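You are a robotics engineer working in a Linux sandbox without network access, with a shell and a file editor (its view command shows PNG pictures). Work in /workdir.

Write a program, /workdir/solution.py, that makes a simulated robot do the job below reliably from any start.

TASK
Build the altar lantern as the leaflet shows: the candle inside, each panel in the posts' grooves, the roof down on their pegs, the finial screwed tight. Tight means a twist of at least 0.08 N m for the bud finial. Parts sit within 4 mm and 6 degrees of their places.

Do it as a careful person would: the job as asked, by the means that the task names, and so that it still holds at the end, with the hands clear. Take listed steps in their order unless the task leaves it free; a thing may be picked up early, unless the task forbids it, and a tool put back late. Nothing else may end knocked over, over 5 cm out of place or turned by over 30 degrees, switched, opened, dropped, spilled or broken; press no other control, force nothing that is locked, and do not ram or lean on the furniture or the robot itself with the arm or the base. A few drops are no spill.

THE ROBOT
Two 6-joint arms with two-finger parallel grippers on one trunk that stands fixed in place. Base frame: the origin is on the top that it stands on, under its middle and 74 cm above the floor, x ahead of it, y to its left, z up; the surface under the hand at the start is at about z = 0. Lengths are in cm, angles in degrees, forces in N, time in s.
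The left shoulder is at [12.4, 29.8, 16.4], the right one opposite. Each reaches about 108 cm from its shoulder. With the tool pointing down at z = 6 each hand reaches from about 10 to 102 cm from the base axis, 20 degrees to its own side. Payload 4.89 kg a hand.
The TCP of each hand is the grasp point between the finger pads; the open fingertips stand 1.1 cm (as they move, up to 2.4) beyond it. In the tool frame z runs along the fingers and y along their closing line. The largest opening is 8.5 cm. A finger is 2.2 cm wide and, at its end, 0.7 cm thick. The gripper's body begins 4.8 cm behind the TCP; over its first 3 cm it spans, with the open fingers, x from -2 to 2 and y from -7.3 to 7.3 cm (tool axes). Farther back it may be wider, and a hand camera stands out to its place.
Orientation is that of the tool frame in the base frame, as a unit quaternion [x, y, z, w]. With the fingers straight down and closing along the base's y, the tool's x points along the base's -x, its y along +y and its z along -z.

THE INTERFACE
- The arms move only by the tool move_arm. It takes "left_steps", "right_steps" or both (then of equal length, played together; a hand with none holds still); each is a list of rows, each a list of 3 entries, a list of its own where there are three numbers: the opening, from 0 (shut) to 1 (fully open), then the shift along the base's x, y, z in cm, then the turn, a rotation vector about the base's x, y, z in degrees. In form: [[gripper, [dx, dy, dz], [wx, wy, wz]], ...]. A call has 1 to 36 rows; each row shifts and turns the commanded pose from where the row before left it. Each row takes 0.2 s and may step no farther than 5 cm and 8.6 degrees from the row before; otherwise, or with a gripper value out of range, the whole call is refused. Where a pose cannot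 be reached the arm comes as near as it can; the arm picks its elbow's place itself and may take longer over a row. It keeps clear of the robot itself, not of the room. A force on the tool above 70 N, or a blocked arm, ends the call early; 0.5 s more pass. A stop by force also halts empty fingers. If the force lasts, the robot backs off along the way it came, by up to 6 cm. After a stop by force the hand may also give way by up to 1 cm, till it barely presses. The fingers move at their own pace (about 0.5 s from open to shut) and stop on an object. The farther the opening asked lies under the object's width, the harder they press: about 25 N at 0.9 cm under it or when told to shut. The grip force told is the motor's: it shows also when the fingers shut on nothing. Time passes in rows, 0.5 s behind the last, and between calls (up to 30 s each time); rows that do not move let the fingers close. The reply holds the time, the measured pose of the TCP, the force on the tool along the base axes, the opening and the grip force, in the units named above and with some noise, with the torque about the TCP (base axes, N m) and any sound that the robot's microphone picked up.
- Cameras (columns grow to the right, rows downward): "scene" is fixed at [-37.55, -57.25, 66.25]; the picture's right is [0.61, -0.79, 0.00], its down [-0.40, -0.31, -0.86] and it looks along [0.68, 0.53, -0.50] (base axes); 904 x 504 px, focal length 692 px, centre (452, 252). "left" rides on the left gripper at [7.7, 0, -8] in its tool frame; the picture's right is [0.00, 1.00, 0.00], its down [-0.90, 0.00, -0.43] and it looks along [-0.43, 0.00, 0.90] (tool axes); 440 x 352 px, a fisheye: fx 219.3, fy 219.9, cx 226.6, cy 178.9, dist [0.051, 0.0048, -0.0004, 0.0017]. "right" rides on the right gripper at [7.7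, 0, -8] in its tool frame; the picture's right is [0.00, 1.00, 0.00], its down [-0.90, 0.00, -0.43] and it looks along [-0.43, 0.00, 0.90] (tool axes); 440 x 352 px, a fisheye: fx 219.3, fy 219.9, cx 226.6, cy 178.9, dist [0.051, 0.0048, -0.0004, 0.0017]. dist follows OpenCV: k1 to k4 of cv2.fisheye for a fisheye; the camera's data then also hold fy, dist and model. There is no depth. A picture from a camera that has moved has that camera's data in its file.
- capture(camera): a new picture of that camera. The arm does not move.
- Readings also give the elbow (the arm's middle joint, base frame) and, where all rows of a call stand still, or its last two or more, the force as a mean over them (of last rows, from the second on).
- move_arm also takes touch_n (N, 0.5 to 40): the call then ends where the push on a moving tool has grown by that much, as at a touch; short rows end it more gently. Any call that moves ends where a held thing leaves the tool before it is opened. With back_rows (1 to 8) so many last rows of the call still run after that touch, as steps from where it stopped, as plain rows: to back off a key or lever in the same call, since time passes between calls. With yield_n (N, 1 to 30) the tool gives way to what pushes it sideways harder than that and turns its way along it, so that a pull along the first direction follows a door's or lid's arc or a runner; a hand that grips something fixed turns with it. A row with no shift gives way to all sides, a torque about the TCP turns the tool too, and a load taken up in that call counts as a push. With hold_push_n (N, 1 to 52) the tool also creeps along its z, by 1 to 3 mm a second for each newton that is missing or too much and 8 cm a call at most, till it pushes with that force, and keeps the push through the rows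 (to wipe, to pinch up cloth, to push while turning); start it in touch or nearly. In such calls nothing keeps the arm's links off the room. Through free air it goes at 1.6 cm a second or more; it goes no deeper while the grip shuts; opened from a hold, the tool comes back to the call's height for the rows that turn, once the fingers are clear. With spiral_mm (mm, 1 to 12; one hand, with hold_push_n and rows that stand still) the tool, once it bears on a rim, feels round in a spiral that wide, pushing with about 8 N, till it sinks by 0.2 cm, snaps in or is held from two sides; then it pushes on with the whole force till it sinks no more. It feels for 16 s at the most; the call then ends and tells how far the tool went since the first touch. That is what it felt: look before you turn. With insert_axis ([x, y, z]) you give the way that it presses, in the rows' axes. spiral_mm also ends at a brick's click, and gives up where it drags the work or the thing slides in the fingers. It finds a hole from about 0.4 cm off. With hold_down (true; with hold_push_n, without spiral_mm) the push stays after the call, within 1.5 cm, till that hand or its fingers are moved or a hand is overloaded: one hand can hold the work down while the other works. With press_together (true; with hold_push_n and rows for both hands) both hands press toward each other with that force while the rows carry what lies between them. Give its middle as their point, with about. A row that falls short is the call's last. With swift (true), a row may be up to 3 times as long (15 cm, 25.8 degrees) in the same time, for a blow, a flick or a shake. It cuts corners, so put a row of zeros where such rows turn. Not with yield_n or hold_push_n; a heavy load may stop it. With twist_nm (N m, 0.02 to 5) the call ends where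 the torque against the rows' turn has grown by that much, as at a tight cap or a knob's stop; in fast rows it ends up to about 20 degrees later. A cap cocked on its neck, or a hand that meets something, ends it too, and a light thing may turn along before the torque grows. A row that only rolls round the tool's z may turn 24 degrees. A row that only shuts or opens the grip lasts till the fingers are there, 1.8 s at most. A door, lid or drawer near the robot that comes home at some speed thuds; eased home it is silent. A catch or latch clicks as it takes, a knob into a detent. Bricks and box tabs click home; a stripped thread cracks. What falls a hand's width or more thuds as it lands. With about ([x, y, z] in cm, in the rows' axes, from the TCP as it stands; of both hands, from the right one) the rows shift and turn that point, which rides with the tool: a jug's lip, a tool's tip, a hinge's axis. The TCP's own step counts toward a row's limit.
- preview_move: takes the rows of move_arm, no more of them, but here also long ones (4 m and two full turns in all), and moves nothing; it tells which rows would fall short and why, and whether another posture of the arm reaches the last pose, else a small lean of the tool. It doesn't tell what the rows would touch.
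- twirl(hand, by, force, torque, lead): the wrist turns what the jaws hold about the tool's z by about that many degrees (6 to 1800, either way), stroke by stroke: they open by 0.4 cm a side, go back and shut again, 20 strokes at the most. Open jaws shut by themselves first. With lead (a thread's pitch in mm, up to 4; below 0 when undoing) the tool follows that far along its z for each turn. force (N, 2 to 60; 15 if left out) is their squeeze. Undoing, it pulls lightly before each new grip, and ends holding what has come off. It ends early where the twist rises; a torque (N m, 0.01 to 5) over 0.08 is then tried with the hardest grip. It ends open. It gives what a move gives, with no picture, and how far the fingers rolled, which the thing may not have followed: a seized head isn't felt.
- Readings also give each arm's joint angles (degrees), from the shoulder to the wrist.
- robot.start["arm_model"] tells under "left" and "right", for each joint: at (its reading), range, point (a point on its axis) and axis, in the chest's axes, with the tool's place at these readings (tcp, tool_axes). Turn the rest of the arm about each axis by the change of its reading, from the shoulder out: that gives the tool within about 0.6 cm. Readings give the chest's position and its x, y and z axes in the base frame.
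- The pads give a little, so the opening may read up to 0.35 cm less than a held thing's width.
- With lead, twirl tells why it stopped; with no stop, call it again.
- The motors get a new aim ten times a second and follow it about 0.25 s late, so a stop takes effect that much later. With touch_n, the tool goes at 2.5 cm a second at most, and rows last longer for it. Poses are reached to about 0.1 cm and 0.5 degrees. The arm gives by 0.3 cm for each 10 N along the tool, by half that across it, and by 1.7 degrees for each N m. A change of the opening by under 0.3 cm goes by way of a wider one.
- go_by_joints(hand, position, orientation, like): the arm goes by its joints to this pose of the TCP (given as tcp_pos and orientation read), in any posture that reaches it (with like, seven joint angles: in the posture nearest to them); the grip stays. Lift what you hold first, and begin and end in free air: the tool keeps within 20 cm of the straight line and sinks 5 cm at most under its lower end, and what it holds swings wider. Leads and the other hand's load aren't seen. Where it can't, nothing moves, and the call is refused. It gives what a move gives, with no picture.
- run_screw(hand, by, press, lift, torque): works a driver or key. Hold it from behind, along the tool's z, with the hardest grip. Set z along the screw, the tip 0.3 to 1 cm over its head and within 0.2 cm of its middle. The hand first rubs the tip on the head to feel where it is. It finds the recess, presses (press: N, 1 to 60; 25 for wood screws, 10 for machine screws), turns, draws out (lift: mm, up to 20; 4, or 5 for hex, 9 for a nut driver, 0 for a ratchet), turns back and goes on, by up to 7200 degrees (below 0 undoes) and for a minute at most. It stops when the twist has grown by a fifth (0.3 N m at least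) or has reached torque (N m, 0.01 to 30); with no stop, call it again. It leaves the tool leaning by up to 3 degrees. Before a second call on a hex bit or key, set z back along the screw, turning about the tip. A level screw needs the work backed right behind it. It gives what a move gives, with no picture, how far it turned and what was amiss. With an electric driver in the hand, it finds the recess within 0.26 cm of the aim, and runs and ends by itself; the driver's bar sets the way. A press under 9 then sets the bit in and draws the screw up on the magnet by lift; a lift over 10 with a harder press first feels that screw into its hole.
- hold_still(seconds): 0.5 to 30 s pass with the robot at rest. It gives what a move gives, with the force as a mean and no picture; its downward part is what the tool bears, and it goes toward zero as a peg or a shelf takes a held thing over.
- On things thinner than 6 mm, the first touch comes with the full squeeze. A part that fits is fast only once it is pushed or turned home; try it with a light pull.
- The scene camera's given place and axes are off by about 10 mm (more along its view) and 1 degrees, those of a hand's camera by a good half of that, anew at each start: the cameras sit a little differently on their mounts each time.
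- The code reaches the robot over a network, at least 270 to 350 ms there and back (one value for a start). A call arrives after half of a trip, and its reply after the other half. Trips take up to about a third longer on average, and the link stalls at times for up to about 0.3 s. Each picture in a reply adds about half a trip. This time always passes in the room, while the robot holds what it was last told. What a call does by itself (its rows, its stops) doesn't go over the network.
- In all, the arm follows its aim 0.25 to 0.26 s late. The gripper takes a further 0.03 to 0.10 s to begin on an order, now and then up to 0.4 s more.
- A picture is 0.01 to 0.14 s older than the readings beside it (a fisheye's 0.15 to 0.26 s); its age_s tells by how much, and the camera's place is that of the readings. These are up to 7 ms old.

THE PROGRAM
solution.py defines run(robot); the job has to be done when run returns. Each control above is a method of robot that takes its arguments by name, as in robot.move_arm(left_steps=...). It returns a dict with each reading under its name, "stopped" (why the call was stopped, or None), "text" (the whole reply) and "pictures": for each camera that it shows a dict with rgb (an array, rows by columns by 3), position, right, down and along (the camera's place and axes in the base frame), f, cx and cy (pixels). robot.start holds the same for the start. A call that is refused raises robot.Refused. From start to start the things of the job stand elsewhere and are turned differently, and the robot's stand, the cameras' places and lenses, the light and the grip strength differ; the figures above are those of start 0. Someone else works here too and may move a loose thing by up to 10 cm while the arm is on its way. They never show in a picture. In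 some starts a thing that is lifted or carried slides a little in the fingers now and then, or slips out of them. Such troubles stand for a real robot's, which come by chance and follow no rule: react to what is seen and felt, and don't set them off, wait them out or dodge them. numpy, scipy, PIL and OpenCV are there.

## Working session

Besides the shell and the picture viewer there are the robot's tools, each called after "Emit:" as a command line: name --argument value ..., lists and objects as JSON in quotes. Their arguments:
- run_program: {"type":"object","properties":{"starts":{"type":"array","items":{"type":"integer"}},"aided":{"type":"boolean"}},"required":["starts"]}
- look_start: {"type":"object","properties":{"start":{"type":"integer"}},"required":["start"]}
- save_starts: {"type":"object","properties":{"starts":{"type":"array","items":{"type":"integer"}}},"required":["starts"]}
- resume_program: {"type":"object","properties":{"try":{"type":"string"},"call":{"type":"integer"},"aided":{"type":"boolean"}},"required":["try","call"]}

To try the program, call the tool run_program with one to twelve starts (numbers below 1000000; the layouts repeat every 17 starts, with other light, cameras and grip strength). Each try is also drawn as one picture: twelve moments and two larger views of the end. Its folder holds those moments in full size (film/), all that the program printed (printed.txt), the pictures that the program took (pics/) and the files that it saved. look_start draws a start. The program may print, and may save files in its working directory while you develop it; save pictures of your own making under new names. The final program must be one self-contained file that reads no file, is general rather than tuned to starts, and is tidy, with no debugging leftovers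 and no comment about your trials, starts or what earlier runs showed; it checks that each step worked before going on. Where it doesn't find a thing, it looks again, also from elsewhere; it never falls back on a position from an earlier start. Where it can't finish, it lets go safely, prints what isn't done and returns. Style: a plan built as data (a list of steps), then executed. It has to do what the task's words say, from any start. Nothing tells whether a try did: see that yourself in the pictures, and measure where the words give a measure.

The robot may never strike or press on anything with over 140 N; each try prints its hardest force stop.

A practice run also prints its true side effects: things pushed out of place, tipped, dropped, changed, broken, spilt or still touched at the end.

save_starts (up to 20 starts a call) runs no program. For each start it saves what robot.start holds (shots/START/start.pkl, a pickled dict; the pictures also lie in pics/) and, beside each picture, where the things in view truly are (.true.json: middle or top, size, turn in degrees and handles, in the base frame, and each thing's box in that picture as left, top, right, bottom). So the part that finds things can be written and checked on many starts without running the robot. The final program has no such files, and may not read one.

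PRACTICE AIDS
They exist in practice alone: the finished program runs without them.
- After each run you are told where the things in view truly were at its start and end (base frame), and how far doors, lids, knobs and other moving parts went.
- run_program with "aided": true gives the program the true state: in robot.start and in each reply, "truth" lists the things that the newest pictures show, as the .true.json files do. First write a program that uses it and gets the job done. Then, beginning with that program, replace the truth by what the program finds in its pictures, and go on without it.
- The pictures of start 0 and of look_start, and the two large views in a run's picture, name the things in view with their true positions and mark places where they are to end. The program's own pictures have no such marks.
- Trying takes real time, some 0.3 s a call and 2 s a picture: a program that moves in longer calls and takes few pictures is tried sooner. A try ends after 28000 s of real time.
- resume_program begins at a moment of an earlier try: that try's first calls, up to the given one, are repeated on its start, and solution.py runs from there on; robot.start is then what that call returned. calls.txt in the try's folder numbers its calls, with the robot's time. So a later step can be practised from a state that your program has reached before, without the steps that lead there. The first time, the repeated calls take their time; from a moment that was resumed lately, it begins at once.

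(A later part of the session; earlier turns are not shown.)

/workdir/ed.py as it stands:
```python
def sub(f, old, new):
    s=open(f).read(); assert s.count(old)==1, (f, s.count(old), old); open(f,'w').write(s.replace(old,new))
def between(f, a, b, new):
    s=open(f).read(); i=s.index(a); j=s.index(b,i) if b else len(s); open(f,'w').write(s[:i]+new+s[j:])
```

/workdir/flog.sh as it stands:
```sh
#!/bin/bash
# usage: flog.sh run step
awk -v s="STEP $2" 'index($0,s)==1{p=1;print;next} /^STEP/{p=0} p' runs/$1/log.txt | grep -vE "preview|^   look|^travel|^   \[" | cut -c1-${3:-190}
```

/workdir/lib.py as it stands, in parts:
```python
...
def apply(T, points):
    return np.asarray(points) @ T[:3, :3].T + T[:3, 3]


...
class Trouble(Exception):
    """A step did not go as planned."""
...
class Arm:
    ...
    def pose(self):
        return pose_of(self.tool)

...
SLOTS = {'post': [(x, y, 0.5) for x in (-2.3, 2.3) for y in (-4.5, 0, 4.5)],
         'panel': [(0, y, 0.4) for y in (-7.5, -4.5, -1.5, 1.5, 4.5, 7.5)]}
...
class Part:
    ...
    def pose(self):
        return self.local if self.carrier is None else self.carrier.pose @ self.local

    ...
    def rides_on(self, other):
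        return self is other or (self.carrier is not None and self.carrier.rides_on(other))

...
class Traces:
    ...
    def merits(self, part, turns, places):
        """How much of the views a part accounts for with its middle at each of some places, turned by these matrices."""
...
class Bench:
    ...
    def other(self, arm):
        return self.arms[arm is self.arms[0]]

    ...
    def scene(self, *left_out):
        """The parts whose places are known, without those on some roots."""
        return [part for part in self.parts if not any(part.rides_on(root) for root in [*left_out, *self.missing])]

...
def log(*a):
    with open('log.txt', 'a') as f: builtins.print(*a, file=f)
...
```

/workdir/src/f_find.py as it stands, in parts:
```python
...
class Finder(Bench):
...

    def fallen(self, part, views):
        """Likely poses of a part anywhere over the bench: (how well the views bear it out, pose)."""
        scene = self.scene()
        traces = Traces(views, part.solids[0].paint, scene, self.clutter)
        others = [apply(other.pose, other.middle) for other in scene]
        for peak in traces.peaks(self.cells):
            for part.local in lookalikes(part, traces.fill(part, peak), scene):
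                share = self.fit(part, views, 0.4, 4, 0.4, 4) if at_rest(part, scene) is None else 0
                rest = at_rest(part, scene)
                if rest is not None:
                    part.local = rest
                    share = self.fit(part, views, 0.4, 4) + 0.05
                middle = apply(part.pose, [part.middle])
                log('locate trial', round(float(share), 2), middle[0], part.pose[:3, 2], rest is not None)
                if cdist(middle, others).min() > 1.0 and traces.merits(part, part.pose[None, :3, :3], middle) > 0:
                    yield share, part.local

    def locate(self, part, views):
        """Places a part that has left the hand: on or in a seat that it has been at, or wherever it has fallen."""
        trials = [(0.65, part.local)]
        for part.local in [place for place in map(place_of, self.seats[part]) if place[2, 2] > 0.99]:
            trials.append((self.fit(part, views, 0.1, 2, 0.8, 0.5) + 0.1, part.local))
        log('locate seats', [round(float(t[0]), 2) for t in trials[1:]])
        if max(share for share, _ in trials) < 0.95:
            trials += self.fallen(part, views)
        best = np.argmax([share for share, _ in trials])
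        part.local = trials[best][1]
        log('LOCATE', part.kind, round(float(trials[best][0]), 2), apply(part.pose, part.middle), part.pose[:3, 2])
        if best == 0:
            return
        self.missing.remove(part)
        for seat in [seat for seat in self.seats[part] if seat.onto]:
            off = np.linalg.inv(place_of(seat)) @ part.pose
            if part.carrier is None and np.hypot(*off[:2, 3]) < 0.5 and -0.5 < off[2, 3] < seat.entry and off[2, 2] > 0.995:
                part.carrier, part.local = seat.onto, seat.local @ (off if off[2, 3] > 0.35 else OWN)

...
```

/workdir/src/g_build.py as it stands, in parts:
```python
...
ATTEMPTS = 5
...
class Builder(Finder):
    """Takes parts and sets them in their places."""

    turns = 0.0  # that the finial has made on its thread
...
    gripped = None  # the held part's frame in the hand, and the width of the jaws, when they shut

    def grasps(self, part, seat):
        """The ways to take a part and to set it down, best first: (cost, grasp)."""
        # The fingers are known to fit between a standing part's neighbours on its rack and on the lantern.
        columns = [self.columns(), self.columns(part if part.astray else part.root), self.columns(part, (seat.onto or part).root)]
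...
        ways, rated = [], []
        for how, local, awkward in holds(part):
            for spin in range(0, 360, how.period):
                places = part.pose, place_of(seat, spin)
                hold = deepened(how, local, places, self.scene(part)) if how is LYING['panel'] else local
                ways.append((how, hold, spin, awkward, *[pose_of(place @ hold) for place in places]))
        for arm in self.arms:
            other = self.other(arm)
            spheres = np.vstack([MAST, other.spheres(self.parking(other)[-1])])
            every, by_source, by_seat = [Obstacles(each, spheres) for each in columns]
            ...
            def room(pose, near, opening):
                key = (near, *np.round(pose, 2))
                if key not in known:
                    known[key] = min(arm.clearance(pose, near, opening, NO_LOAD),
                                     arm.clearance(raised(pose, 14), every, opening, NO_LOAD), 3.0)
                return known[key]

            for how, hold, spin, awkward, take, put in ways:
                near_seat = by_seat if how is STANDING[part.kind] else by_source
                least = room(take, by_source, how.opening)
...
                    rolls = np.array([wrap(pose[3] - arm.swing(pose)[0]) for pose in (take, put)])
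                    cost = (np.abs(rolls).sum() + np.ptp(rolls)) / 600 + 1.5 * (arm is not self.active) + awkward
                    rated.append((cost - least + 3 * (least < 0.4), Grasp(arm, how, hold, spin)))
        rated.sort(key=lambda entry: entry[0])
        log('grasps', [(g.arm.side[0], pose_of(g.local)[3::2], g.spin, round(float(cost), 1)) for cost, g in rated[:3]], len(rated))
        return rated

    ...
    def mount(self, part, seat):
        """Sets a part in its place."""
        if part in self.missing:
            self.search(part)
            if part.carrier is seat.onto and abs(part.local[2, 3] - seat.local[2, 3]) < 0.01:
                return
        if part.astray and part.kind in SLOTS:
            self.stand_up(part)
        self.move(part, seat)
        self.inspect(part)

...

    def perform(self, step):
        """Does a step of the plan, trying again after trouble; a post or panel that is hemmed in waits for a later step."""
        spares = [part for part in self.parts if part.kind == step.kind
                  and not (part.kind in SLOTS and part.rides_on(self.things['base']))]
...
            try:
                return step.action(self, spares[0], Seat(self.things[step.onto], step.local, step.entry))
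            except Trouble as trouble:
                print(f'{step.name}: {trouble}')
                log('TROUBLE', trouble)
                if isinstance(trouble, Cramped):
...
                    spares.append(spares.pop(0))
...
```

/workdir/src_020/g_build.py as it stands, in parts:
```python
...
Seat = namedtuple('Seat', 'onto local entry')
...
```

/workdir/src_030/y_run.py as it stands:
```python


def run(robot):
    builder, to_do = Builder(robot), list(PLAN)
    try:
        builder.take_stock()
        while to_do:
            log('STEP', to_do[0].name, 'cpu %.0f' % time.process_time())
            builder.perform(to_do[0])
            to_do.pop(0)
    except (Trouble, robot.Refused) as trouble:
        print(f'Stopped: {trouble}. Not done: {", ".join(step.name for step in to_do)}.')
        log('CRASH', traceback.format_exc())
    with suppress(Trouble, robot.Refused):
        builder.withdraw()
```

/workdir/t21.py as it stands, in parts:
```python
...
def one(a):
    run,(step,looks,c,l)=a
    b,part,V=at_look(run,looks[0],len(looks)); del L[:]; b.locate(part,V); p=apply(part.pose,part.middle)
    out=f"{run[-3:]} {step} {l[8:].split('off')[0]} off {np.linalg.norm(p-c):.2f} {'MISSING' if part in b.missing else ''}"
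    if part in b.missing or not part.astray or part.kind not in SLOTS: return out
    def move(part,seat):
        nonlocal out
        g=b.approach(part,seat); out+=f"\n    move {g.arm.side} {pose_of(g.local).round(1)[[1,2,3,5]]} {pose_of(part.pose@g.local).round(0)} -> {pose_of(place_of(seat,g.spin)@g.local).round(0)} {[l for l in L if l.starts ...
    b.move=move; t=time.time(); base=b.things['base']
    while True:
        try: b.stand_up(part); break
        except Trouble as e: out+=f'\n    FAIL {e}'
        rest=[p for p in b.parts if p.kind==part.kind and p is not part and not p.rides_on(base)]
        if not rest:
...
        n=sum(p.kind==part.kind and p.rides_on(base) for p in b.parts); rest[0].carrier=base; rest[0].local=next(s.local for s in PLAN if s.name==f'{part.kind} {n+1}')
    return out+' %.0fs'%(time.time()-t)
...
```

```bash
cd /workdir; python3 - <<'E'
from ed import *
f='src/g_build.py'
sub(f,'''        ways, rated = [], []
''','''        # The shapes are rough, so a part that is astray is tried with less room; a post only once waiting has not helped.
        needed = 0.0 if not part.astray else 0.4 if part.kind == 'post' and part not in self.put_off else -0.5
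        ways, rated = [], []
''')
sub(f,'''                least = min(least, room(put, near_seat, how.opening)) if least > -0.5 else least
                if least > -0.5 * part.astray:
''','''                least = min(least, room(put, near_seat, how.opening)) if least > needed else least
                if least > needed:
''')
sub(f,'''    gripped = None ''','''    put_off = ()  # the parts for which there was no room in this step
    gripped = None ''')
between(f,'    def perform(self, step):',None,'''    def perform(self, step):
        """Does a step of the plan, trying again after trouble; a post or panel that is hemmed in waits for a later step."""
        spares = [part for part in self.parts if part.kind == step.kind
                  and not (part.kind in SLOTS and part.rides_on(self.things['base']))]
        self.put_off = []
        for _ in range(ATTEMPTS + len(spares)):
            try:
                return step.action(self, spares[0], Seat(self.things[step.onto], step.local, step.entry))
            except Trouble as trouble:
                print(f'{step.name}: {trouble}')
                log('TROUBLE', trouble)
                if isinstance(trouble, Cramped):
                    self.put_off.append(spares[0])
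                    spares.append(spares.pop(0))
        raise Trouble(f'{step.name} keeps failing')
''')
sub('t21.py','''        if not rest: break
''','''        if not rest:
            if b.put_off: break
            b.put_off=[part]; continue
''')
E
./build.sh src/y_run.py src/z_dev.py; OMP_NUM_THREADS=1 timeout 570 python3 t21.py 035_start813:0 035_start814:0 035_start815:0 035_start816:0 035_start816:1 035_start816:2 035_start817:0 034_start806:0 034_start808:0 034_start807:0
```

```text
813 post 2 [29.1, 20.0, 3.1] tilt 113  off 0.09 
    FAIL no arm can take the post to its place
    FAIL no arm can take the post to its place
    FAIL no arm can take the post to its place
    FAIL no arm can take the post to its place
    move right [ 0.1  3.5 -3.4 75. ] [ 27.  20.   6.  -2.   0. -38.] -> [ 47.  35.   3. 178.   0. -15.] , 0, 1.8)] 2 0 room 2.5 2.2
    move right [  0.1   7.5 176.6 -60. ] [43. 35.  3. -2. -0. 30.] -> [ 19.  21.   8. 155.   0. -60.] 0, -0.6)] 11 0 room 2.5 2.5 104s
814 post 2 [21.2, 9.9, 3.0] tilt 112  off 0.04 
    FAIL no arm can take the post to its place
    FAIL no arm can take the post to its place
    FAIL no arm can take the post to its place
    FAIL no arm can take the post to its place
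    move left [-0.5  3.5 16.1 75. ] [ 19.   9.   6.  12.  -0. -37.] -> [  25.   30.    3. -108.   -0.  -15.] , 0, 1.8)] 1 0 room 2.5 2.5
    move left [-0.4  9.5 16.1 45. ] [  23.   24.    3. -108.   -0.  -45.] -> [  14.   10.   10. -137.    0.   45.] 0, -0.2)] 18 0 room 2.5 2.5 115s
815 post 2 [16.0, 27.7, 2.9] tilt 111  off 0.10 
    FAIL no arm can take the post to its place
    FAIL no arm can take the post to its place
    move right [-1.3  9.5 62.8 90. ] [ 17.  31.   3.  70.   0. -21.] -> [ 27.  35.   2. -50.   0.   0.] , 0, 2.6)] 1 0 room 2.5 2.5
    move left [-1.1  7.5 62.8 30. ] [ 26.  36.   2. -50.   0. -60.] -> [12. 18.  8. 64.  0. 30.] , 0, 2.2)] 2 0 room 2.5 2.5 73s
816 post 1 [18.0, 10.1, 8.9] tilt 0  off 0.05 
    move left [ -0.2   9.5 -56.6   0. ] [ 18.  10.  12. -59.  -0.   0.] -> [ 35. -15.   9. -59.  -0.  -0.] , 0, 7.9)] 6 0 room 2.5 2.5
    move left [ 0.  11.5  0.   0. ] [ 35. -15.  11.  -2.   0.  -0.] -> [18.  9. 12. -0.  0.  0.] 0, -1.7)] 16 0 room 2.4 2.5 40s
816 post 4 [29.5, 8.1, 2.0] tilt 100  off 0.08 
    FAIL no arm can take the post to its place
    move left [ -0.1   3.5 174.8  90. ] [ 27.   8.   4.  -1.   0. -10.] -> [ 34. -18.   2.  59.   0.  -0.] , 0, 2.1)] 8 0 room 2.5 2.5
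    move left [ -0.2   9.5 174.8  60. ] [ 38. -12.   3.  59.   0. -30.] -> [21.  9. 10. -5.  0. 60.] 0, -1.1)] 16 0 room 2.5 2.4 55s
816 post 6 [30.3, 18.4, 3.2] tilt 90  off 1.16 
    FAIL no arm can take the post to its place
    move left [  1.7   5.5 -96.2 105. ] [28. 18.  5.  9. -0. 15.] -> [ 36. -16.   3.  69.  -0.  15.]  0, 5.6)] 14 0 room 2.5 2.5
    move left [  1.7   9.5  83.8 -60. ] [  37.  -12.    3. -111.   -0.   30.] -> [  23.   16.   10. -102.    0.  -60.] 0, -1.3)] 26 0 room 2.5 2.5 59s
817 post 1 [13.4, 2.5, 2.4] tilt 105  off 0.05 
    FAIL no arm can take the post to its place
    FAIL no arm can take the post to its place
    FAIL no arm can take the post to its place
    FAIL no arm can take the post to its place
    FAIL no arm can take the post to its place
    move left [   1.2    9.5 -129.4   45. ] [ 14.  -1.   3. -78.  -0. -59.] -> [  10.    9.   10. -116.    0.   45.] , 0, 0.4)] 9 0 room 2.5 2.5 92s
806 post 4 [28.3, 12.8, 7.4] tilt 37  off 0.06 
    move left [ 0.   9.5 -0.6 45. ] [29. 13. 11. 10.  0.  8.] -> [ 45. -41.   9. -50.  -0.  45.] 0, -0.3)] 14 0 room 2.5 2.5
    move right [ 0.  11.5  0.   0. ] [ 46. -42.  11. -49.   0.  -0.] -> [25. 12. 12. 12.  0.  0.]  0, -0.1)] 8 0 room 2.5 2.5 32s
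808 post 4 [22.9, 3.5, 1.9] tilt 100  off 0.06 
    FAIL no arm can take the post to its place
    move right [  0.2   7.5   7.5 -90. ] [ 24.   3.   3. 148.   0.  10.] -> [ 15.   8.   8. 152.   0. -90.] 180, 2.1)] 5 0 room 2.5 2.5 28s
807 post 1 [21.6, 21.5, 8.9] tilt 0  off 0.05 
    move left [  0.7   9.5 -73.1  15. ] [  22.   22.   12. -105.    0.   15.] -> [31. 39.  9. 75.  0. 15.] , 0, 8.1)] 2 0 room 2.5 2.5
    move left [ 0.  11.5  0.   0. ] [ 31.  40.  11. 149.  -0.   0.] -> [ 21.  21.  12. -36.   0.   0.]  0, -1.2)] 6 0 room 2.5 2.5 39s
```

```bash
cd /workdir; python3 - <<'E'
from ed import *
f='src/g_build.py'
between(f,'''        # The shapes are rough, so''','''        ways, rated = [], []''','''        # The shapes are rough, so a part that is astray is tried with less room; a lying post only if waiting has not helped.
        needed = 0.4 if part.kind == 'post' and part.lies and part not in self.put_off else -0.5 * part.astray
''')
E
./build.sh src/y_run.py src/z_dev.py
```

```text
(no output)
```

Emit:
run_program --starts '[812,813,814,815,816,817]' --aided true

```text
start 812: the program ran to its end; ended at 1799 s after 777 calls; force stops 0; side effects: none; picture: runs/036_start812/film.png
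truly, at the start (base frame, cm): lantern base middle [13.8, 14.8, 2.0], turned -105.0 degrees; battery candle middle [46.8, 13.8, 3.1], turned 22.0 degrees; lantern post middle [27.6, 47.2, 7.0], turned -15.0 degrees; pierced panel middle [43.3, 45.9, 5.4], turned -1.0 degrees; lantern post middle [32.0, 46.0, 7.0], turned -15.0 degrees; pierced panel middle [43.3, 42.9, 5.4], turned -1.0 degrees; lantern post middle [26.4, 42.8, 7.0], turned -15.0 degrees; pierced panel middle [43.2, 39.9, 5.4], turned -1.0 degrees; lantern post middle [30.9, 41.6, 7.0], turned -15.0 degrees; pierced panel middle [43.1, 36.9, 5.4], turned -1.0 degrees; lantern post middle [25.3, 38.5, 7.0], turned -15.0 degrees; pierced panel middle [43.1, 33.9, 5.4], turned -1.0 degrees; lantern post middle [29.7, 37.3, 7.0], turned -15.0 degrees; pierced panel middle [43.0, 30.9, 5.4], turned -1.0 degrees; lantern roof middle [38.7, -3.2, 3.2], turned 24.0 degrees; bud finial middle [25.1, -19.2, 2.1], turned 60.0 degrees
truly, at the end (base frame, cm): lantern base middle [13.8, 14.8, 2.0], turned -105.0 degrees; lantern post middle [18.5, 10.1, 7.8], turned -45.0 degrees; lantern post middle [12.1, 8.4, 7.8], turned -105.0 degrees; pierced panel middle [15.2, 9.2, 8.2], turned 15.0 degrees; pierced panel middle [9.7, 10.7, 8.2], turned -45.0 degrees; lantern post middle [7.4, 13.0, 7.8], turned -165.0 degrees; lantern roof middle [13.8, 14.8, 16.5], turned 15.0 degrees; bud finial middle [13.8, 14.8, 20.6], turned 76.0 degrees
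post 1: it slipped out of the fingers
post 3: it slipped out of the fingers
post 3: no arm can take the post to its place
post 4: no arm can take the post to its place
post 5: no arm can take the post to its place
post 5: it slipped out of the fingers
post 6: the left arm was stopped: out of reach

start 813: the program ran to its end; ended at 2196 s after 1229 calls; force stops 0; side effects: none; picture: runs/036_start813/film.png
truly, at the start (base frame, cm): lantern base middle [23.6, -9.9, 2.0], turned 11.0 degrees; battery candle middle [37.0, -44.7, 3.1], turned -30.0 degrees; lantern post middle [22.5, 24.1, 7.0], turned -21.0 degrees; pierced panel middle [39.0, 23.8, 5.4], turned -1.0 degrees; lantern post middle [26.8, 22.4, 7.0], turned -21.0 degrees; pierced panel middle [39.0, 20.8, 5.4], turned -1.0 degrees; lantern post middle [20.8, 19.9, 7.0], turned -21.0 degrees; pierced panel middle [38.9, 17.8, 5.4], turned -1.0 degrees; lantern post middle [25.1, 18.2, 7.0], turned -21.0 degrees; pierced panel middle [38.9, 14.8, 5.4], turned -1.0 degrees; lantern post middle [19.2, 15.7, 7.0], turned -21.0 degrees; pierced panel middle [38.9, 11.8, 5.4], turned -1.0 degrees; lantern post middle [23.5, 14.0, 7.0], turned -21.0 degrees; pierced panel middle [38.8, 8.8, 5.4], turned -1.0 degrees; lantern roof middle [31.5, -30.5, 3.2], turned -90.0 degrees; bud finial middle [11.5, -25.6, 2.1], turned 42.0 degrees
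truly, at the end (base frame, cm): lantern base middle [23.7, -9.9, 2.0], turned 11.0 degrees; battery candle middle [23.8, -9.9, 6.3], turned 40.0 degrees; lantern post middle [19.4, -4.9, 7.8], turned 130.0 degrees; pierced panel middle [39.0, 23.8, 5.4], turned -1.0 degrees; lantern post middle [33.3, 17.1, 1.0], turned -11.0 degrees; pierced panel middle [39.0, 20.8, 5.4], turned -1.0 degrees; lantern post middle [25.9, -3.7, 7.8], turned 72.0 degrees; pierced panel middle [39.0, 17.8, 5.4], turned -1.0 degrees; lantern post middle [21.6, -16.1, 7.8], turned -109.0 degrees; pierced panel middle [38.9, 14.8, 5.4], turned -1.0 degrees; lantern post middle [30.2, -8.7, 7.8], turned 12.0 degrees; pierced panel middle [38.9, 11.8, 5.4], turned -1.0 degrees; lantern post middle [17.3, -11.1, 7.8], turned -170.0 degrees; pierced panel middle [38.8, 8.8, 5.4], turned -1.0 degrees; lantern roof middle [31.5, -30.5, 3.2], turned -90.0 degrees; bud finial middle [11.5, -25.6, 2.1], turned 42.0 degrees
post 2: it slipped out of the fingers
post 4: it slipped out of the fingers
post 4: the fingers met something by the post
post 6: it slipped out of the fingers
post 6: the post does not go into its place
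post 6: the post does not go into its place
post 6: the post does not go into its place
post 6: the post does not go into its place
post 6: no arm can take the post to its place
Stopped: post 6 keeps failing. Not done: post 6, panel 1, panel 2, panel 3, panel 4, panel 5, panel 6, roof, finial on its stud, finial tight.

start 814: the program ran to its end; ended at 1636 s after 743 calls; force stops 0; side effects: none; picture: runs/036_start814/film.png
truly, at the start (base frame, cm): lantern base middle [8.2, -17.8, 2.0], turned 120.0 degrees; battery candle middle [33.0, -10.7, 3.1], turned 168.0 degrees; lantern post middle [10.7, 12.9, 7.0], turned 27.0 degrees; pierced panel middle [34.1, 15.2, 5.4], turned -8.0 degrees; lantern post middle [14.8, 15.0, 7.0], turned 27.0 degrees; pierced panel middle [33.6, 12.2, 5.4], turned -8.0 degrees; lantern post middle [12.8, 8.9, 7.0], turned 27.0 degrees; pierced panel middle [33.2, 9.3, 5.4], turned -8.0 degrees; lantern post middle [16.9, 11.0, 7.0], turned 27.0 degrees; pierced panel middle [32.7, 6.3, 5.4], turned -8.0 degrees; lantern post middle [14.8, 4.9, 7.0], turned 27.0 degrees; pierced panel middle [32.3, 3.3, 5.4], turned -8.0 degrees; lantern post middle [18.9, 7.0, 7.0], turned 27.0 degrees; pierced panel middle [31.9, 0.4, 5.4], turned -8.0 degrees; lantern roof middle [30.7, -27.6, 3.2], turned -5.0 degrees; bud finial middle [21.0, -42.5, 2.1], turned 76.0 degrees
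truly, at the end (base frame, cm): lantern base middle [8.2, -17.8, 2.0], turned 120.0 degrees; lantern post middle [4.8, -23.5, 7.8], turned -120.0 degrees; lantern post middle [19.9, 0.2, 1.9], turned 122.0 degrees; pierced panel middle [3.2, -20.6, 8.2], turned -60.0 degrees; lantern post middle [1.5, -17.8, 7.8], turned 180.0 degrees; lantern roof middle [8.2, -17.8, 16.5], turned 0.0 degrees; bud finial middle [8.2, -17.8, 20.6], turned 76.0 degrees
post 2: it slipped out of the fingers
post 2: no arm can take the post to its place
post 3: no arm can take the post to its place
post 4: no arm can take the post to its place
post 5: no arm can take the post to its place
post 5: it slipped out of the fingers
post 6: it slipped out of the fingers
panel 2: it slipped out of the fingers

start 815: the program ran to its end; ended at 1527 s after 693 calls; force stops 0; side effects: none; picture: runs/036_start815/film.png
truly, at the start (base frame, cm): lantern base middle [35.1, 8.2, 2.0], turned 102.0 degrees; lantern post middle [12.7, 23.8, 7.0], turned 1.0 degrees; pierced panel middle [41.2, 44.8, 5.4], turned -3.0 degrees; lantern post middle [17.2, 23.9, 7.0], turned 2.0 degrees; pierced panel middle [41.0, 41.8, 5.4], turned -3.0 degrees; lantern post middle [12.7, 19.3, 7.0], turned 1.0 degrees; pierced panel middle [40.9, 38.8, 5.4], turned -3.0 degrees; lantern post middle [17.3, 19.4, 7.0], turned 1.0 degrees; pierced panel middle [40.7, 35.8, 5.4], turned -3.0 degrees; lantern post middle [12.8, 14.8, 7.0], turned 1.0 degrees; pierced panel middle [40.6, 32.8, 5.4], turned -3.0 degrees; lantern post middle [17.4, 14.9, 7.0], turned 1.0 degrees; pierced panel middle [40.5, 29.8, 5.4], turned -3.0 degrees; lantern roof middle [37.5, -16.1, 3.2], turned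 -120.0 degrees; bud finial middle [8.4, -4.7, 2.1], turned -91.0 degrees; lantern leaflet middle [62.1, 7.3, 13.3], turned -91.0 degrees
truly, at the end (base frame, cm): lantern base middle [35.1, 8.2, 2.0], turned 102.0 degrees; lantern post middle [36.5, 1.7, 7.8], turned -79.0 degrees; pierced panel middle [33.3, 2.7, 8.2], turned -18.0 degrees; lantern post middle [21.2, 16.4, 2.8], turned -129.0 degrees; pierced panel middle [29.5, 7.0, 8.2], turned -78.0 degrees; lantern post middle [30.2, 3.8, 7.8], turned -138.0 degrees; lantern post middle [28.8, 10.2, 7.8], turned 162.0 degrees; lantern roof middle [35.1, 8.2, 16.5], turned -78.0 degrees; bud finial middle [35.1, 8.2, 20.6], turned -49.0 degrees; lantern leaflet middle [62.1, 7.3, 13.3], turned -91.0 degrees; post block middle [15.1, 19.3, 1.2], turned -89.0 degrees
post 2: it slipped out of the fingers
post 2: no arm can take the post to its place
post 3: it slipped out of the fingers
post 6: it slipped out of the fingers

start 816: the program ran to its end; ended at 1440 s after 726 calls; force stops 0; side effects: none; picture: runs/036_start816/film.png
truly, at the start (base frame, cm): lantern base middle [14.9, -9.1, 2.0], turned -95.0 degrees; battery candle middle [10.8, 10.6, 3.1], turned -156.0 degrees; lantern post middle [17.9, 18.2, 7.0], turned 0.0 degrees; pierced panel middle [32.4, 29.3, 5.4], turned 2.0 degrees; lantern post middle [22.5, 18.2, 7.0], turned 0.0 degrees; pierced panel middle [32.5, 26.3, 5.4], turned 2.0 degrees; lantern post middle [17.9, 13.7, 7.0], turned 0.0 degrees; pierced panel middle [32.7, 23.3, 5.4], turned 2.0 degrees; lantern post middle [22.5, 13.7, 7.0], turned 0.0 degrees; pierced panel middle [32.8, 20.3, 5.4], turned 2.0 degrees; lantern post middle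 [17.9, 9.2, 7.0], turned 0.0 degrees; pierced panel middle [32.9, 17.3, 5.4], turned 2.0 degrees; lantern post middle [22.5, 9.2, 7.0], turned 0.0 degrees; pierced panel middle [33.0, 14.3, 5.4], turned 2.0 degrees; lantern roof middle [27.1, -31.6, 3.2], turned -78.0 degrees; bud finial middle [32.6, -4.1, 2.1], turned 143.0 degrees
truly, at the end (base frame, cm): lantern base middle [14.9, -9.2, 2.0], turned -95.0 degrees; battery candle middle [14.9, -9.1, 6.3], turned 169.0 degrees; lantern post middle [20.9, -6.3, 7.8], turned 25.0 degrees; pierced panel middle [32.4, 29.3, 5.4], turned 2.0 degrees; lantern post middle [9.5, -5.4, 7.8], turned 145.0 degrees; pierced panel middle [32.5, 26.3, 5.4], turned 2.0 degrees; lantern post middle [20.3, -12.9, 7.8], turned -35.0 degrees; pierced panel middle [32.7, 23.3, 5.4], turned 2.0 degrees; lantern post middle [27.4, 18.9, 1.0], turned 10.0 degrees; pierced panel middle [32.8, 20.3, 5.4], turned 2.0 degrees; lantern post middle [20.3, 4.3, 1.0], turned 75.0 degrees; pierced panel middle [32.9, 17.3, 5.4], turned 2.0 degrees; lantern post middle [15.5, -2.6, 7.8], turned 85.0 degrees; pierced panel middle [33.0, 14.3, 5.4], turned 2.0 degrees; lantern roof middle [27.1, -31.6, 3.2], turned -78.0 degrees; bud finial middle [32.6, -4.1, 2.1], turned 143.0 degrees
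post 1: it slipped out of the fingers
post 1: no arm can take the post to its place
post 2: no arm can take the post to its place
post 3: no arm can take the post to its place
post 4: no arm can take the post to its place
post 4: it slipped out of the fingers
post 4: no arm can take the post to its place
post 5: no arm can take the post to its place
post 5: no arm can take the post to its place
post 5: the fingers met something by the post
post 5: the fingers met something by the post
post 5: the post does not go into its place
post 5: the post does not go into its place
post 5: the fingers met something by the post
Stopped: post 5 keeps failing. Not done: post 5, post 6, panel 1, panel 2, panel 3, panel 4, panel 5, panel 6, roof, finial on its stud, finial tight.

start 817: the program ran to its end; ended at 2024 s after 929 calls; force stops 0; side effects: none; picture: runs/036_start817/film.png
truly, at the start (base frame, cm): lantern base middle [30.3, -14.9, 2.0], turned -180.0 degrees; battery candle middle [12.6, -24.7, 3.1], turned -28.0 degrees; lantern post middle [7.7, 16.8, 7.0], turned 13.0 degrees; pierced panel middle [31.7, 25.5, 5.4], turned -12.0 degrees; lantern post middle [12.2, 17.9, 7.0], turned 13.0 degrees; pierced panel middle [31.1, 22.5, 5.4], turned -12.0 degrees; lantern post middle [8.8, 12.4, 7.0], turned 13.0 degrees; pierced panel middle [30.4, 19.6, 5.4], turned -12.0 degrees; lantern post middle [13.2, 13.5, 7.0], turned 13.0 degrees; pierced panel middle [29.8, 16.7, 5.4], turned -12.0 degrees; lantern post middle [9.8, 8.1, 7.0], turned 13.0 degrees; pierced panel middle [29.2, 13.7, 5.4], turned -12.0 degrees; lantern post middle [14.3, 9.1, 7.0], turned 13.0 degrees; pierced panel middle [28.6, 10.8, 5.4], turned -12.0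 degrees; lantern roof middle [31.0, -34.6, 3.2], turned 90.0 degrees; bud finial middle [26.9, 1.0, 2.1], turned -39.0 degrees
truly, at the end (base frame, cm): lantern base middle [30.6, -14.9, 2.0], turned -180.0 degrees; battery candle middle [30.6, -14.9, 6.3], turned 0.0 degrees; lantern post middle [33.9, -9.2, 7.8], turned 60.0 degrees; pierced panel middle [35.5, -17.8, 8.2], turned 60.0 degrees; lantern post middle [27.3, -20.6, 7.8], turned -120.0 degrees; pierced panel middle [30.7, -20.6, 8.2], turned 0.0 degrees; lantern post middle [17.8, 16.4, 1.0], turned 20.0 degrees; pierced panel middle [25.6, -17.8, 8.2], turned -60.0 degrees; lantern post middle [23.9, -14.9, 7.8], turned -180.0 degrees; pierced panel middle [25.6, -12.0, 8.2], turned 60.0 degrees; lantern post middle [37.2, -14.9, 7.8], turned 0.0 degrees; pierced panel middle [30.6, -9.2, 8.2], turned 0.0 degrees; lantern post middle [27.2, -9.2, 7.8], turned 120.0 degrees; pierced panel middle [35.6, -12.0, 8.2], turned -60.0 degrees; lantern roof middle [30.6, -14.9, 16.5], turned 120.0 degrees; bud finial middle [30.6, -14.9, 20.6], turned -38.0 degrees
post 1: it slipped out of the fingers
post 2: it slipped out of the fingers
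post 2: no arm can take the post to its place
post 3: no arm can take the post to its place
post 4: no arm can take the post to its place
post 5: it slipped out of the fingers
post 5: no arm can take the post to its place
post 6: no arm can take the post to its place
post 6: the post slid in the fingers
post 6: the post slid in the fingers
panel 3: it slipped out of the fingers
panel 4: it slipped out of the fingers
```

```bash
cd /workdir; for r in 814 815 817; do echo == $r; ./flog.sh 036_start$r "post 6" | grep -vE "locate trial|^grasps \[\] 0" | cut -c1-170 | tail -42 | grep -vE "^PUSHED|^grasps"; done
```

```text
== 814
STEP post 6 cpu 225
approach left [176.55  60.  ] 0 room 2.5 2.5
sight post 0.99 82 [ 0.09  0.07  0.24  0.5  -0.03  3.85]
held post [0.85 0.79 0.61] foot [-0.08  0.02  0.09] turn [-0.2  -0.66 -0.11]
INJECT post 6 ('carry', (2, 0.71))
   dropped at [ 20.89  -1.28  19.13 -61.74   3.6  -48.71] None
TROUBLE it slipped out of the fingers
locate seats [0.3, 0.3, 1.07, 0.3]
LOCATE post 1.07 [ 11.46 -12.04   7.83] [-0.  0.  1.]
   TRUE [11.5, -12.0, 7.8] tilt 0 off 0.11 found carrier base
== 815
sight post rack 0.92 318 [-0.06 -0.04  0.    0.    0.   -0.02]
shown post 0.91 [ 0.06 -0.02 -0.07 -0.09  0.06  0.35]
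shown post 0.73 [-0.05  0.02 -0.07  0.07 -0.12 -0.01]
held post [0.85 0.67 0.65 0.64 0.62 0.65 0.63 0.59] foot [-0.06  0.03 -0.06] turn [-0.08 -0.09 -0.82]
INJECT post 6 ('carry', (1, 0.55))
   dropped at [17.1  24.43 24.48  1.03  0.23  0.23] None
TROUBLE it slipped out of the fingers
locate seats [1.0, 1.0, 0.31]
LOCATE post 1.0 [16.94 24.73  8.92] [-0.  0.  1.]
   TRUE [17.0, 24.7, 8.9] tilt 0 off 0.07 found carrier None
approach right [0. 0.] 0 room 2.5 2.5
sight post 0.88 125 [-0.01  0.01  0.    0.   -0.    0.09]
held post [0.85 0.79 0.68 0.56 0.54 0.55 0.53 0.51] foot [-0.    0.02  0.08] turn [-0.03 -0.03  0.83]
held post [0.85 0.79 0.68 0.57 0.54 0.54 0.53 0.52] foot [-0.01  0.02  0.08] turn [-0.04 -0.05  0.52]
sight post rack 0.86 193 [ 0.02 -0.03  0.    0.    0.    0.1 ]
PROBE post [0. 0. 0.]
ENTRY False foot mm [ 0.91 -0.04  9.42]
HOME True foot mm [ 0.3  -0.39  0.42]
approach right [0. 0.] 0 room 2.5 2.5
sight post rack 0.92 264 [-0.01 -0.04  0.    0.    0.   -0.15]
shown post 0.90 [ 0.02 -0.01 -0.08 -0.07  0.1   0.37]
shown post 0.72 [-0.02  0.01 -0.07  0.07 -0.11 -0.1 ]
held post [0.86 0.8  0.67 0.63 0.61 0.62 0.62 0.57] foot [-0.05 -0.02  0.01] turn [ 0.09 -0.13  1.01]
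held post [0.78 0.73 0.67 0.59 0.57 0.6  0.6  0.58] foot [-0.08 -0.02  0.08] turn [ 0.12 -0.28  1.29]
sight base 0.96 891 [ 0.03  0.03  0.    0.    0.   -0.06]
PROBE post [0. 0. 0.]
ENTRY True foot mm [-1.05 -1.2  20.1 ]
held post [0.81 0.73 0.69 0.62 0.61 0.62 0.58 0.52] foot [-0.02 -0.02  0.03] turn [0.12 0.04 1.41]
sight base 0.96 925 [-0.01  0.01  0.    0.    0.   -0.01]
PROBE post [0. 0. 0.]
ENTRY False foot mm [-0.22 -0.33 12.7 ]
HOME True foot mm [ 1.12 -0.1   1.1 ]
sight base 0.95 940 [-0.   -0.02  0.    0.    0.    0.03]
shown post 0.88 [0.03 0.01 0.03 0.05 0.07 0.07]
== 817
STEP post 6 cpu 251
TROUBLE no arm can take the post to its place
approach right [  5.67 -60.  ] 0 room 2.5 2.5
sight post 0.77 111 [ -0.     0.03  -0.    -0.06  -0.01 -11.61]
held post [0.61 0.56 0.53] foot [-0.26  0.04  0.11] turn [ 0.29  0.27 -0.24]
held post [0.63 0.57 0.52] foot [-0.3   0.05  0.05] turn [ 0.85 -0.03 -0.62]
PROBE post [0. 0. 0.]
ENTRY False foot mm [-0.67 -0.14  0.47]
HOME True foot mm [-0.7   0.05  0.34]
TROUBLE the post slid in the fingers
approach right [ 17.27 -60.  ] 0 room 2.5 2.5
sight post 0.81 116 [-0.02  0.05  0.22 -0.03 -0.01 -0.66]
held post [0.65 0.57 0.47] foot [-0.21  0.03  0.17] turn [-1.15  0.74  0.59]
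held post [0.66 0.58 0.48] foot [-0.23  0.05  0.13] turn [-1.41  0.59  0.68]
PROBE post [0. 0. 0.]
ENTRY False foot mm [2.01 0.09 1.39]
TROUBLE the post slid in the fingers
locate seats [0.3, 0.3, 1.08, 0.3, 0.3]
LOCATE post 1.08 [33.65 -9.23  7.72] [ 0. -0.  1.]
   TRUE [33.7, -9.2, 7.8] tilt 0 off 0.11 found carrier base
```

```bash
cd /workdir; python3 - <<'E'
from ed import *
f='src/f_find.py'
sub(f,'''        others = [apply(other.pose, other.middle) for other in scene]
''','')
sub(f,'''                if cdist(middle, others).min() > 1.0 and traces.merits(''','''                if self.vacant(part, part.pose) and traces.merits(''')
sub(f,'''    def fallen(self, part, views):''','''    def vacant(self, part, pose):
        """Whether no other part is known to be where a missing one would be in this pose."""
        return all(np.linalg.norm(apply(other.pose, other.middle) - apply(pose, part.middle)) > 1.0 for other in self.scene())

    def fallen(self, part, views):''')
sub(f,'''if place[2, 2] > 0.99]:''','''if place[2, 2] > 0.99 and self.vacant(part, place)]:''')
f='src/g_build.py'
sub(f,'''            if part.carrier is seat.onto and abs(part.local[2, 3] - seat.local[2, 3]) < 0.01:''','''            if part.carrier is seat.onto and np.allclose(part.local[:3, 3], seat.local[:3, 3]):''')
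E
./flog.sh 036_start813 "post 6" | grep -vE "locate trial|^grasps" | cut -c1-150 | awk '/^PUSHED/{printf "%s ", $2":"$NF; next} {print}' | grep -vE "^sight post rack" | head -120
```

```text
STEP post 6 cpu 134
approach right [0. 0.] 0 room 2.5 2.5
shown post 0.92 [ 0.08 -0.01 -0.12 -0.05  0.18 -0.82]
shown post 0.73 [-0.07  0.03 -0.09  0.12 -0.1   0.52]
held post [0.87 0.74 0.73 0.7  0.7  0.7  0.67 0.62] foot [-0.05 -0.04 -0.05] turn [0.09 0.01 1.6 ]
INJECT post 6 ('carry', (3, 0.72))
   dropped at [ 25.76  23.35  30.95 -14.7    0.24   0.08] None
TROUBLE it slipped out of the fingers
locate seats [0.25, 0.25, 0.35]
LOCATE post 0.96 [26.32 19.15  3.37] [-0.19 -0.98  0.  ]
   TRUE [26.3, 19.1, 3.4] tilt 90 off 0.06 found carrier None
approach left [93.21 45.  ] 0 room 2.5 2.5
sight post 0.64 205 [ 0.04  0.    0.05  0.   -0.08 -5.15]
held post [0.77 0.66 0.55] foot [-0.02  0.01  0.04] turn [-1.13 -0.16 -1.07]
held post [0.87 0.79 0.66] foot [-0.06  0.03  0.1 ] turn [ 0.08 -0.49  0.17]
PROBE post [0. 0. 0.]
ENTRY True foot mm [-0.75  0.09 19.33]
0:19.29] 2.5:19.18] -5:19.24] 7.5:19.08] -10:19.12] 12.5:19.17] -15:19.35] held post [0.81 0.78 0.67] foot [-0.11  0.03  0.13] turn [-0.02 -0.77  0.02]
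PROBE post [0. 0. 0.]
ENTRY True foot mm [-0.37  0.2  19.21]
0:19.15] 2.5:19.24] -5:18.93] 7.5:19.17] -10:19.15] 12.5:18.91] -15:] held post [0.83 0.77 0.64] foot [-0.12  0.03  0.14] turn [ 0.19 -0.81  0.2 ]
PROBE post [0.71 0.71 0.  ]
ENTRY True foot mm [-0.36 -0.8  18.92]
0:18.82] 2.5:19.17] -5:18.97] 7.5:19.15] -10:18.99] 12.5:19.21] -15:19.22] held post [0.84 0.76 0.66] foot [-0.13  0.03  0.14] turn [ 0.1  -0.8   0.11]
PROBE post [-0.71 -0.71  0.  ]
ENTRY True foot mm [-0.24  0.38 19.32]
0:19.22] 2.5:19.17] -5:19.04] 7.5:19.04] -10:] 12.5:19.01] -15:19.29] held post [0.84 0.77 0.61] foot [-0.15  0.03  0.16] turn [ 0.01 -0.89  0.  ]
PROBE post [-0.71  0.71  0.  ]
ENTRY True foot mm [-0.03  0.02 19.4 ]
0:19.33] 2.5:19.12] -5:19.06] 7.5:19.07] -10:18.96] 12.5:19.16] -15:19.06] held post [0.83 0.77 0.66] foot [-0.17  0.03  0.17] turn [ 0.03 -0.98 -0.  ]
PROBE post [ 0.71 -0.71  0.  ]
ENTRY True foot mm [-0.5  -0.8  19.24]
0:19.16] 2.5:18.94] -5:18.96] 7.5:19.07] -10:19.05] 12.5:18.83] -15:19.08] held post [0.86 0.77 0.65] foot [-0.18  0.03  0.18] turn [-0.04 -1.07 -0.09]
PROBE post [0. 2. 0.]
ENTRY True foot mm [ 0.29 -0.23 19.24]
0:19.23] 2.5:19.14] -5:18.98] 7.5:19.06] -10:19.04] 12.5:19.02] -15:19.02] held post [0.82 0.77 0.7 ] foot [-0.18  0.03  0.18] turn [-0.17 -1.   -0.22]
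PROBE post [-0. -2.  0.]
ENTRY True foot mm [-0.12 -0.61 18.99]
0:18.96] 2.5:19.11] -5:19.06] 7.5:18.97] -10:18.73] 12.5:18.96] -15:] held post [0.84 0.77 0.65] foot [-0.2   0.03  0.19] turn [-0.12 -1.12 -0.17]
PROBE post [-2.  0.  0.]
ENTRY True foot mm [-0.12  0.24 19.24]
0:19.19] 2.5:19.15] -5:19.11] 7.5:18.97] -10:19.17] 12.5:] -15:19.09] held post [0.85 0.78 0.64] foot [-0.22  0.03  0.2 ] turn [-0.16 -1.2  -0.22]
PROBE post [ 2. -0.  0.]
ENTRY True foot mm [-0.47  0.6  19.21]
0:19.15] 2.5:18.94] -5:18.96] 7.5:19.02] -10:19.05] 12.5:18.85] -15:19.03] held post [0.73 0.7  0.6 ] foot [-0.13  0.02  0.11] turn [-1.69 -0.44 -1.7 ]
PROBE post [0. 0. 0.]
ENTRY False foot mm [-1.21 -0.93 -0.47]
HOME True foot mm [-1.17 -0.81 -0.73]
TROUBLE the post does not go into its place
approach left [98.36 45.  ] 0 room 2.5 2.5
sight post 0.62 199 [ 0.14  0.02 -0.1  -0.05  0.34  0.23]
held post [0.74 0.7  0.5 ] foot [ 0.02 -0.    0.04] turn [-0.28 -0.   -0.25]
held post [0.83 0.77 0.71] foot [-0.03 -0.    0.12] turn [ 1.52 -0.52  1.49]
PROBE post [0. 0. 0.]
ENTRY True foot mm [-0.06 -0.76 19.6 ]
0:19.58] 2.5:19.59] -5:] 7.5:19.69] -10:19.79] 12.5:19.49] -15:19.57] held post [0.85 0.8  0.75] foot [-0.05 -0.    0.13] turn [ 1.06 -0.64  0.98]
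PROBE post [0. 0. 0.]
ENTRY True foot mm [ 0.2  -0.23 19.61]
0:19.53] 2.5:19.47] -5:19.54] 7.5:19.47] -10:19.55] 12.5:19.47] -15:19.44] held post [0.85 0.78 0.75] foot [-0.06 -0.    0.12] turn [ 1.01 -0.63  0.92]
PROBE post [0.71 0.71 0.  ]
ENTRY True foot mm [-0.21 -0.01 19.64]
0:19.47] 2.5:19.51] -5:19.32] 7.5:19.49] -10:19.48] 12.5:19.51] -15:19.65] held post [0.87 0.79 0.69] foot [-0.1  -0.    0.15] turn [ 0.76 -0.85  0.67]
PROBE post [-0.71 -0.71  0.  ]
ENTRY True foot mm [ 0.32  0.37 19.53]
0:] 2.5:19.36] -5:19.31] 7.5:19.28] -10:] 12.5:19.25] -15:19.51] held post [0.85 0.77 0.69] foot [-0.13 -0.    0.17] turn [ 0.6  -0.99  0.5 ]
PROBE post [-0.71  0.71  0.  ]
ENTRY True foot mm [ 0.24  0.18 19.45]
0:19.38] 2.5:19.31] -5:] 7.5:19.11] -10:19.23] 12.5:19.13] -15:19.59] held post [0.86 0.81 0.66] foot [-0.13  0.    0.16] turn [ 0.57 -0.97  0.46]
PROBE post [ 0.71 -0.71  0.  ]
ENTRY True foot mm [ 0.44 -0.2  19.5 ]
0:19.38] 2.5:19.24] -5:] 7.5:19.32] -10:] 12.5:19.13] -15:18.96] held post [0.8  0.77 0.6 ] foot [-0.24  0.    0.24] turn [-0.24 -1.69 -0.42]
PROBE post [0. 2. 0.]
ENTRY True foot mm [-1.25  0.04 19.17]
0:19.05] 2.5:18.88] -5:18.89] 7.5:19.27] -10:19.11] 12.5:] -15:18.86] held post [0.87 0.81 0.6 ] foot [-0.24  0.01  0.21] turn [-0.01 -1.55 -0.13]
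PROBE post [-0. -2.  0.]
ENTRY True foot mm [ 0.01  0.19 19.13]
0:] 2.5:18.74] -5:19.12] 7.5:18.93] -10:19.09] 12.5:] -15:] held post [0.84 0.74 0.59] foot [-0.33  0.01  0.29] turn [-0.38 -2.21 -0.57]
PROBE post [-2.  0.  0.]
ENTRY True foot mm [-0.11 -0.52 18.68]
0:18.64] 2.5:18.98] -5:18.74] 7.5:18.69] -10:18.91] 12.5:18.84] -15:19.04] held post [0.84 0.76 0.59] foot [-0.36  0.01  0.32] turn [-0.85 -2.44 -1.11]
PROBE post [ 2. -0.  0.]
ENTRY True foot mm [ 0.97  0.32 18.65]
0:18.53] 2.5:18.79] -5:18.89] 7.5:] -10:] 12.5:18.72] -15:18.69] held post [0.75 0.66 0.58] foot [-0.3  -0.01  0.26] turn [-3.55 -1.96 -3.9 ]
PROBE post [0. 0. 0.]
ENTRY False foot mm [ 0.18  0.58 -0.78]
HOME True foot mm [ 0.32  0.6  -1.52]
TROUBLE the post does not go into its place
approach left [98.13 45.  ] 0 room 2.5 2.5
sight post 0.58 202 [ 0.03  0.01  0.05 -0.01  0.1  -0.52]
held post [0.74 0.58 0.58] foot [-0.02 -0.01  0.03] turn [-0.34 -0.15 -0.33]
held post [0.75 0.7  0.55] foot [-0.18 -0.    0.2 ] turn [ 0.7  -1.43  0.66]
PROBE post [0. 0. 0.]
ENTRY True foot mm [-0.95  0.06 19.33]
0:19.22] 2.5:18.98] -5:19.02] 7.5:19.08] -10:19.15] 12.5:19.05] -15:19.09] held post [0.85 0.77 0.57] foot [-0.2   0.    0.22] turn [ 0.29 -1.6   0.21]
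PROBE post [0. 0. 0.]
ENTRY True foot mm [ 0.08 -0.31 19.47]
0:19.31] 2.5:19.54] -5:19.56] 7.5:19.59] -10:] 12.5:19.49] -15:19.17] held post [0.86 0.77 0.56] foot [-0.34  0.01  0.42] turn [-2.37 -2.76 -2.56]
PROBE post [0.71 0.71 0.  ]
ENTRY True foot mm [ 0.11  0.04 19.37]
0:19.24] 2.5:19.28] -5:19.14] 7.5:19.23] -10:19.29] 12.5:19.32] -15:19.21] held post [0.89 0.79 0.58] foot [-0.41  0.01  0.46] turn [-2.43 -3.08 -2.58]
PROBE post [-0.71 -0.71  0.  ]
ENTRY True foot mm [ 0.79  0.54 19.29]
0:19.25] 2.5:19.44] -5:18.95] 7.5:19.22] -10:19.24] 12.5:18.93] -15:] held post [0.84 0.68 0.49] foot [-0.47  0.01  0.51] turn [-2.79 -3.43 -3.01]
PROBE post [-0.71  0.71  0.  ]
ENTRY True foot mm [-0.93 -0.21 19.11]
0:18.96] 2.5:19.11] -5:19.02] 7.5:19.05] -10:19.01] 12.5:18.95] -15:19.04] held post [0.86 0.73 0.59] foot [-0.51  0.03  0.53] turn [-2.76 -3.55 -2.91]
PROBE post [ 0.71 -0.71  0.  ]
ENTRY True foot mm [ 0.68  0.23 19.03]
0:19.22] 2.5:18.97] -5:18.96] 7.5:18.99] -10:19.28] 12.5:19.08] -15:18.86] held post [0.86 0.71 0.5 ] foot [-0.54  0.03  0.56] turn [-2.9  -3.7  -3.01]
PROBE post [0. 2. 0.]
ENTRY True foot mm [-0.2  -0.88 18.95]
0:18.82] 2.5:18.94] -5:18.91] 7.5:19.04] -10:] 12.5:18.83] -15:18.84] held post [0.87 0.74 0.53] foot [-0.56  0.03  0.57] turn [-2.96 -3.78 -3.1 ]
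PROBE post [-0. -2.  0.]
ENTRY True foot mm [-0.05 -0.6  19.07]
0:18.95] 2.5:18.75] -5:] 7.5:] -10:18.84] 12.5:18.76] -15:18.85] held post [0.83 0.69 0.47] foot [-0.67  0.04  0.65] turn [-3.56 -4.46 -3.72]
PROBE post [-2.  0.  0.]
ENTRY True foot mm [ 0.28 -0.64 18.74]
0:18.74] 2.5:19.01] -5:18.84] 7.5:18.74] -10:18.77] 12.5:] -15:18.79] held post [0.85 0.7  0.57] foot [-0.68  0.04  0.65] turn [-3.55 -4.42 -3.7 ]
PROBE post [ 2. -0.  0.]
ENTRY True foot mm [ 0.01 -0.05 18.9 ]
```

```bash
cd /workdir; ./flog.sh 036_start816 "post 5" | grep -vE "locate trial|^grasps|^PUSHED|^sight post rack" | cut -c1-150 | awk '/^PROBE/{n++} /^TROUBLE/{n=0} n<3{print}' | head -90
```

```text
STEP post 5 cpu 257
TROUBLE no arm can take the post to its place
TROUBLE no arm can take the post to its place
approach left [-110.93   45.  ] 0 room 2.5 2.5
sight post 0.72 211 [ 0.    0.    0.06 -0.08 -0.22  9.36]
TROUBLE the fingers met something by the post
approach left [-120.29   45.  ] 0 room 2.5 2.5
sight post 0.93 138 [ 0.01 -0.    0.01 -0.04 -0.07 23.84]
TROUBLE the fingers met something by the post
approach left [-144.13   30.  ] 180 room 2.5 2.5
sight post 0.94 157 [-0.    0.01  0.01  0.05  0.04  1.92]
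held post [0.84 0.79 0.48] foot [ 0.   -0.01  0.02] turn [-0.32  0.04 -0.54]
held post [0.87 0.8  0.48] foot [-0.03 -0.01  0.05] turn [-0.43 -0.09 -0.67]
PROBE post [0. 0. 0.]
ENTRY True foot mm [-0.05  0.99 19.74]
held post [0.86 0.78 0.51] foot [ 0.   -0.01  0.03] turn [-0.42  0.13 -0.6 ]
PROBE post [0. 0. 0.]
ENTRY True foot mm [-1.33  0.05 19.7 ]
held post [0.86 0.76 0.46] foot [ 0.02 -0.    0.03] turn [-0.55  0.23 -0.77]
TROUBLE the post does not go into its place
approach left [ 33.95 -60.  ] 0 room 2.5 2.5
sight post 0.89 141 [ 0.   -0.   -0.09 -0.05 -0.03  2.61]
held post [0.71 0.64 0.56] foot [ 0.06 -0.    0.02] turn [-2.6   0.24  1.51]
held post [0.76 0.72 0.46] foot [ 0.02  0.   -0.04] turn [-3.65 -0.33  2.12]
PROBE post [0. 0. 0.]
ENTRY True foot mm [ 0.05 -0.42 19.31]
held post [0.83 0.71 0.47] foot [-0.06 -0.02 -0.18] turn [-5.47 -1.49  3.27]
PROBE post [0. 0. 0.]
ENTRY True foot mm [ 0.55  0.1  19.25]
held post [0.77 0.61 0.43] foot [-0.05 -0.01 -0.06] turn [-5.47 -0.82  3.28]
TROUBLE the post does not go into its place
approach left [-148.66   30.  ] 180 room 2.5 2.5
sight post 0.84 116 [ 0.45 -0.75  0.03  0.52  0.32  3.85]
TROUBLE the fingers met something by the post
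CRASH Traceback (most recent call last):
  File "solution.py", line 1809, in run
    builder.perform(to_do[0])
    ~~~~~~~~~~~~~~~^^^^^^^^^^
  File "solution.py", line 1834, in perform
    def perform(self, step): NOW[0] = step.name; return _perform(self, step)
                                                        ~~~~~~~~^^^^^^^^^^^^
  File "solution.py", line 1759, in perform
    raise Trouble(f'{step.name} keeps failing')
<run_path>.Trouble: post 5 keeps failing
```

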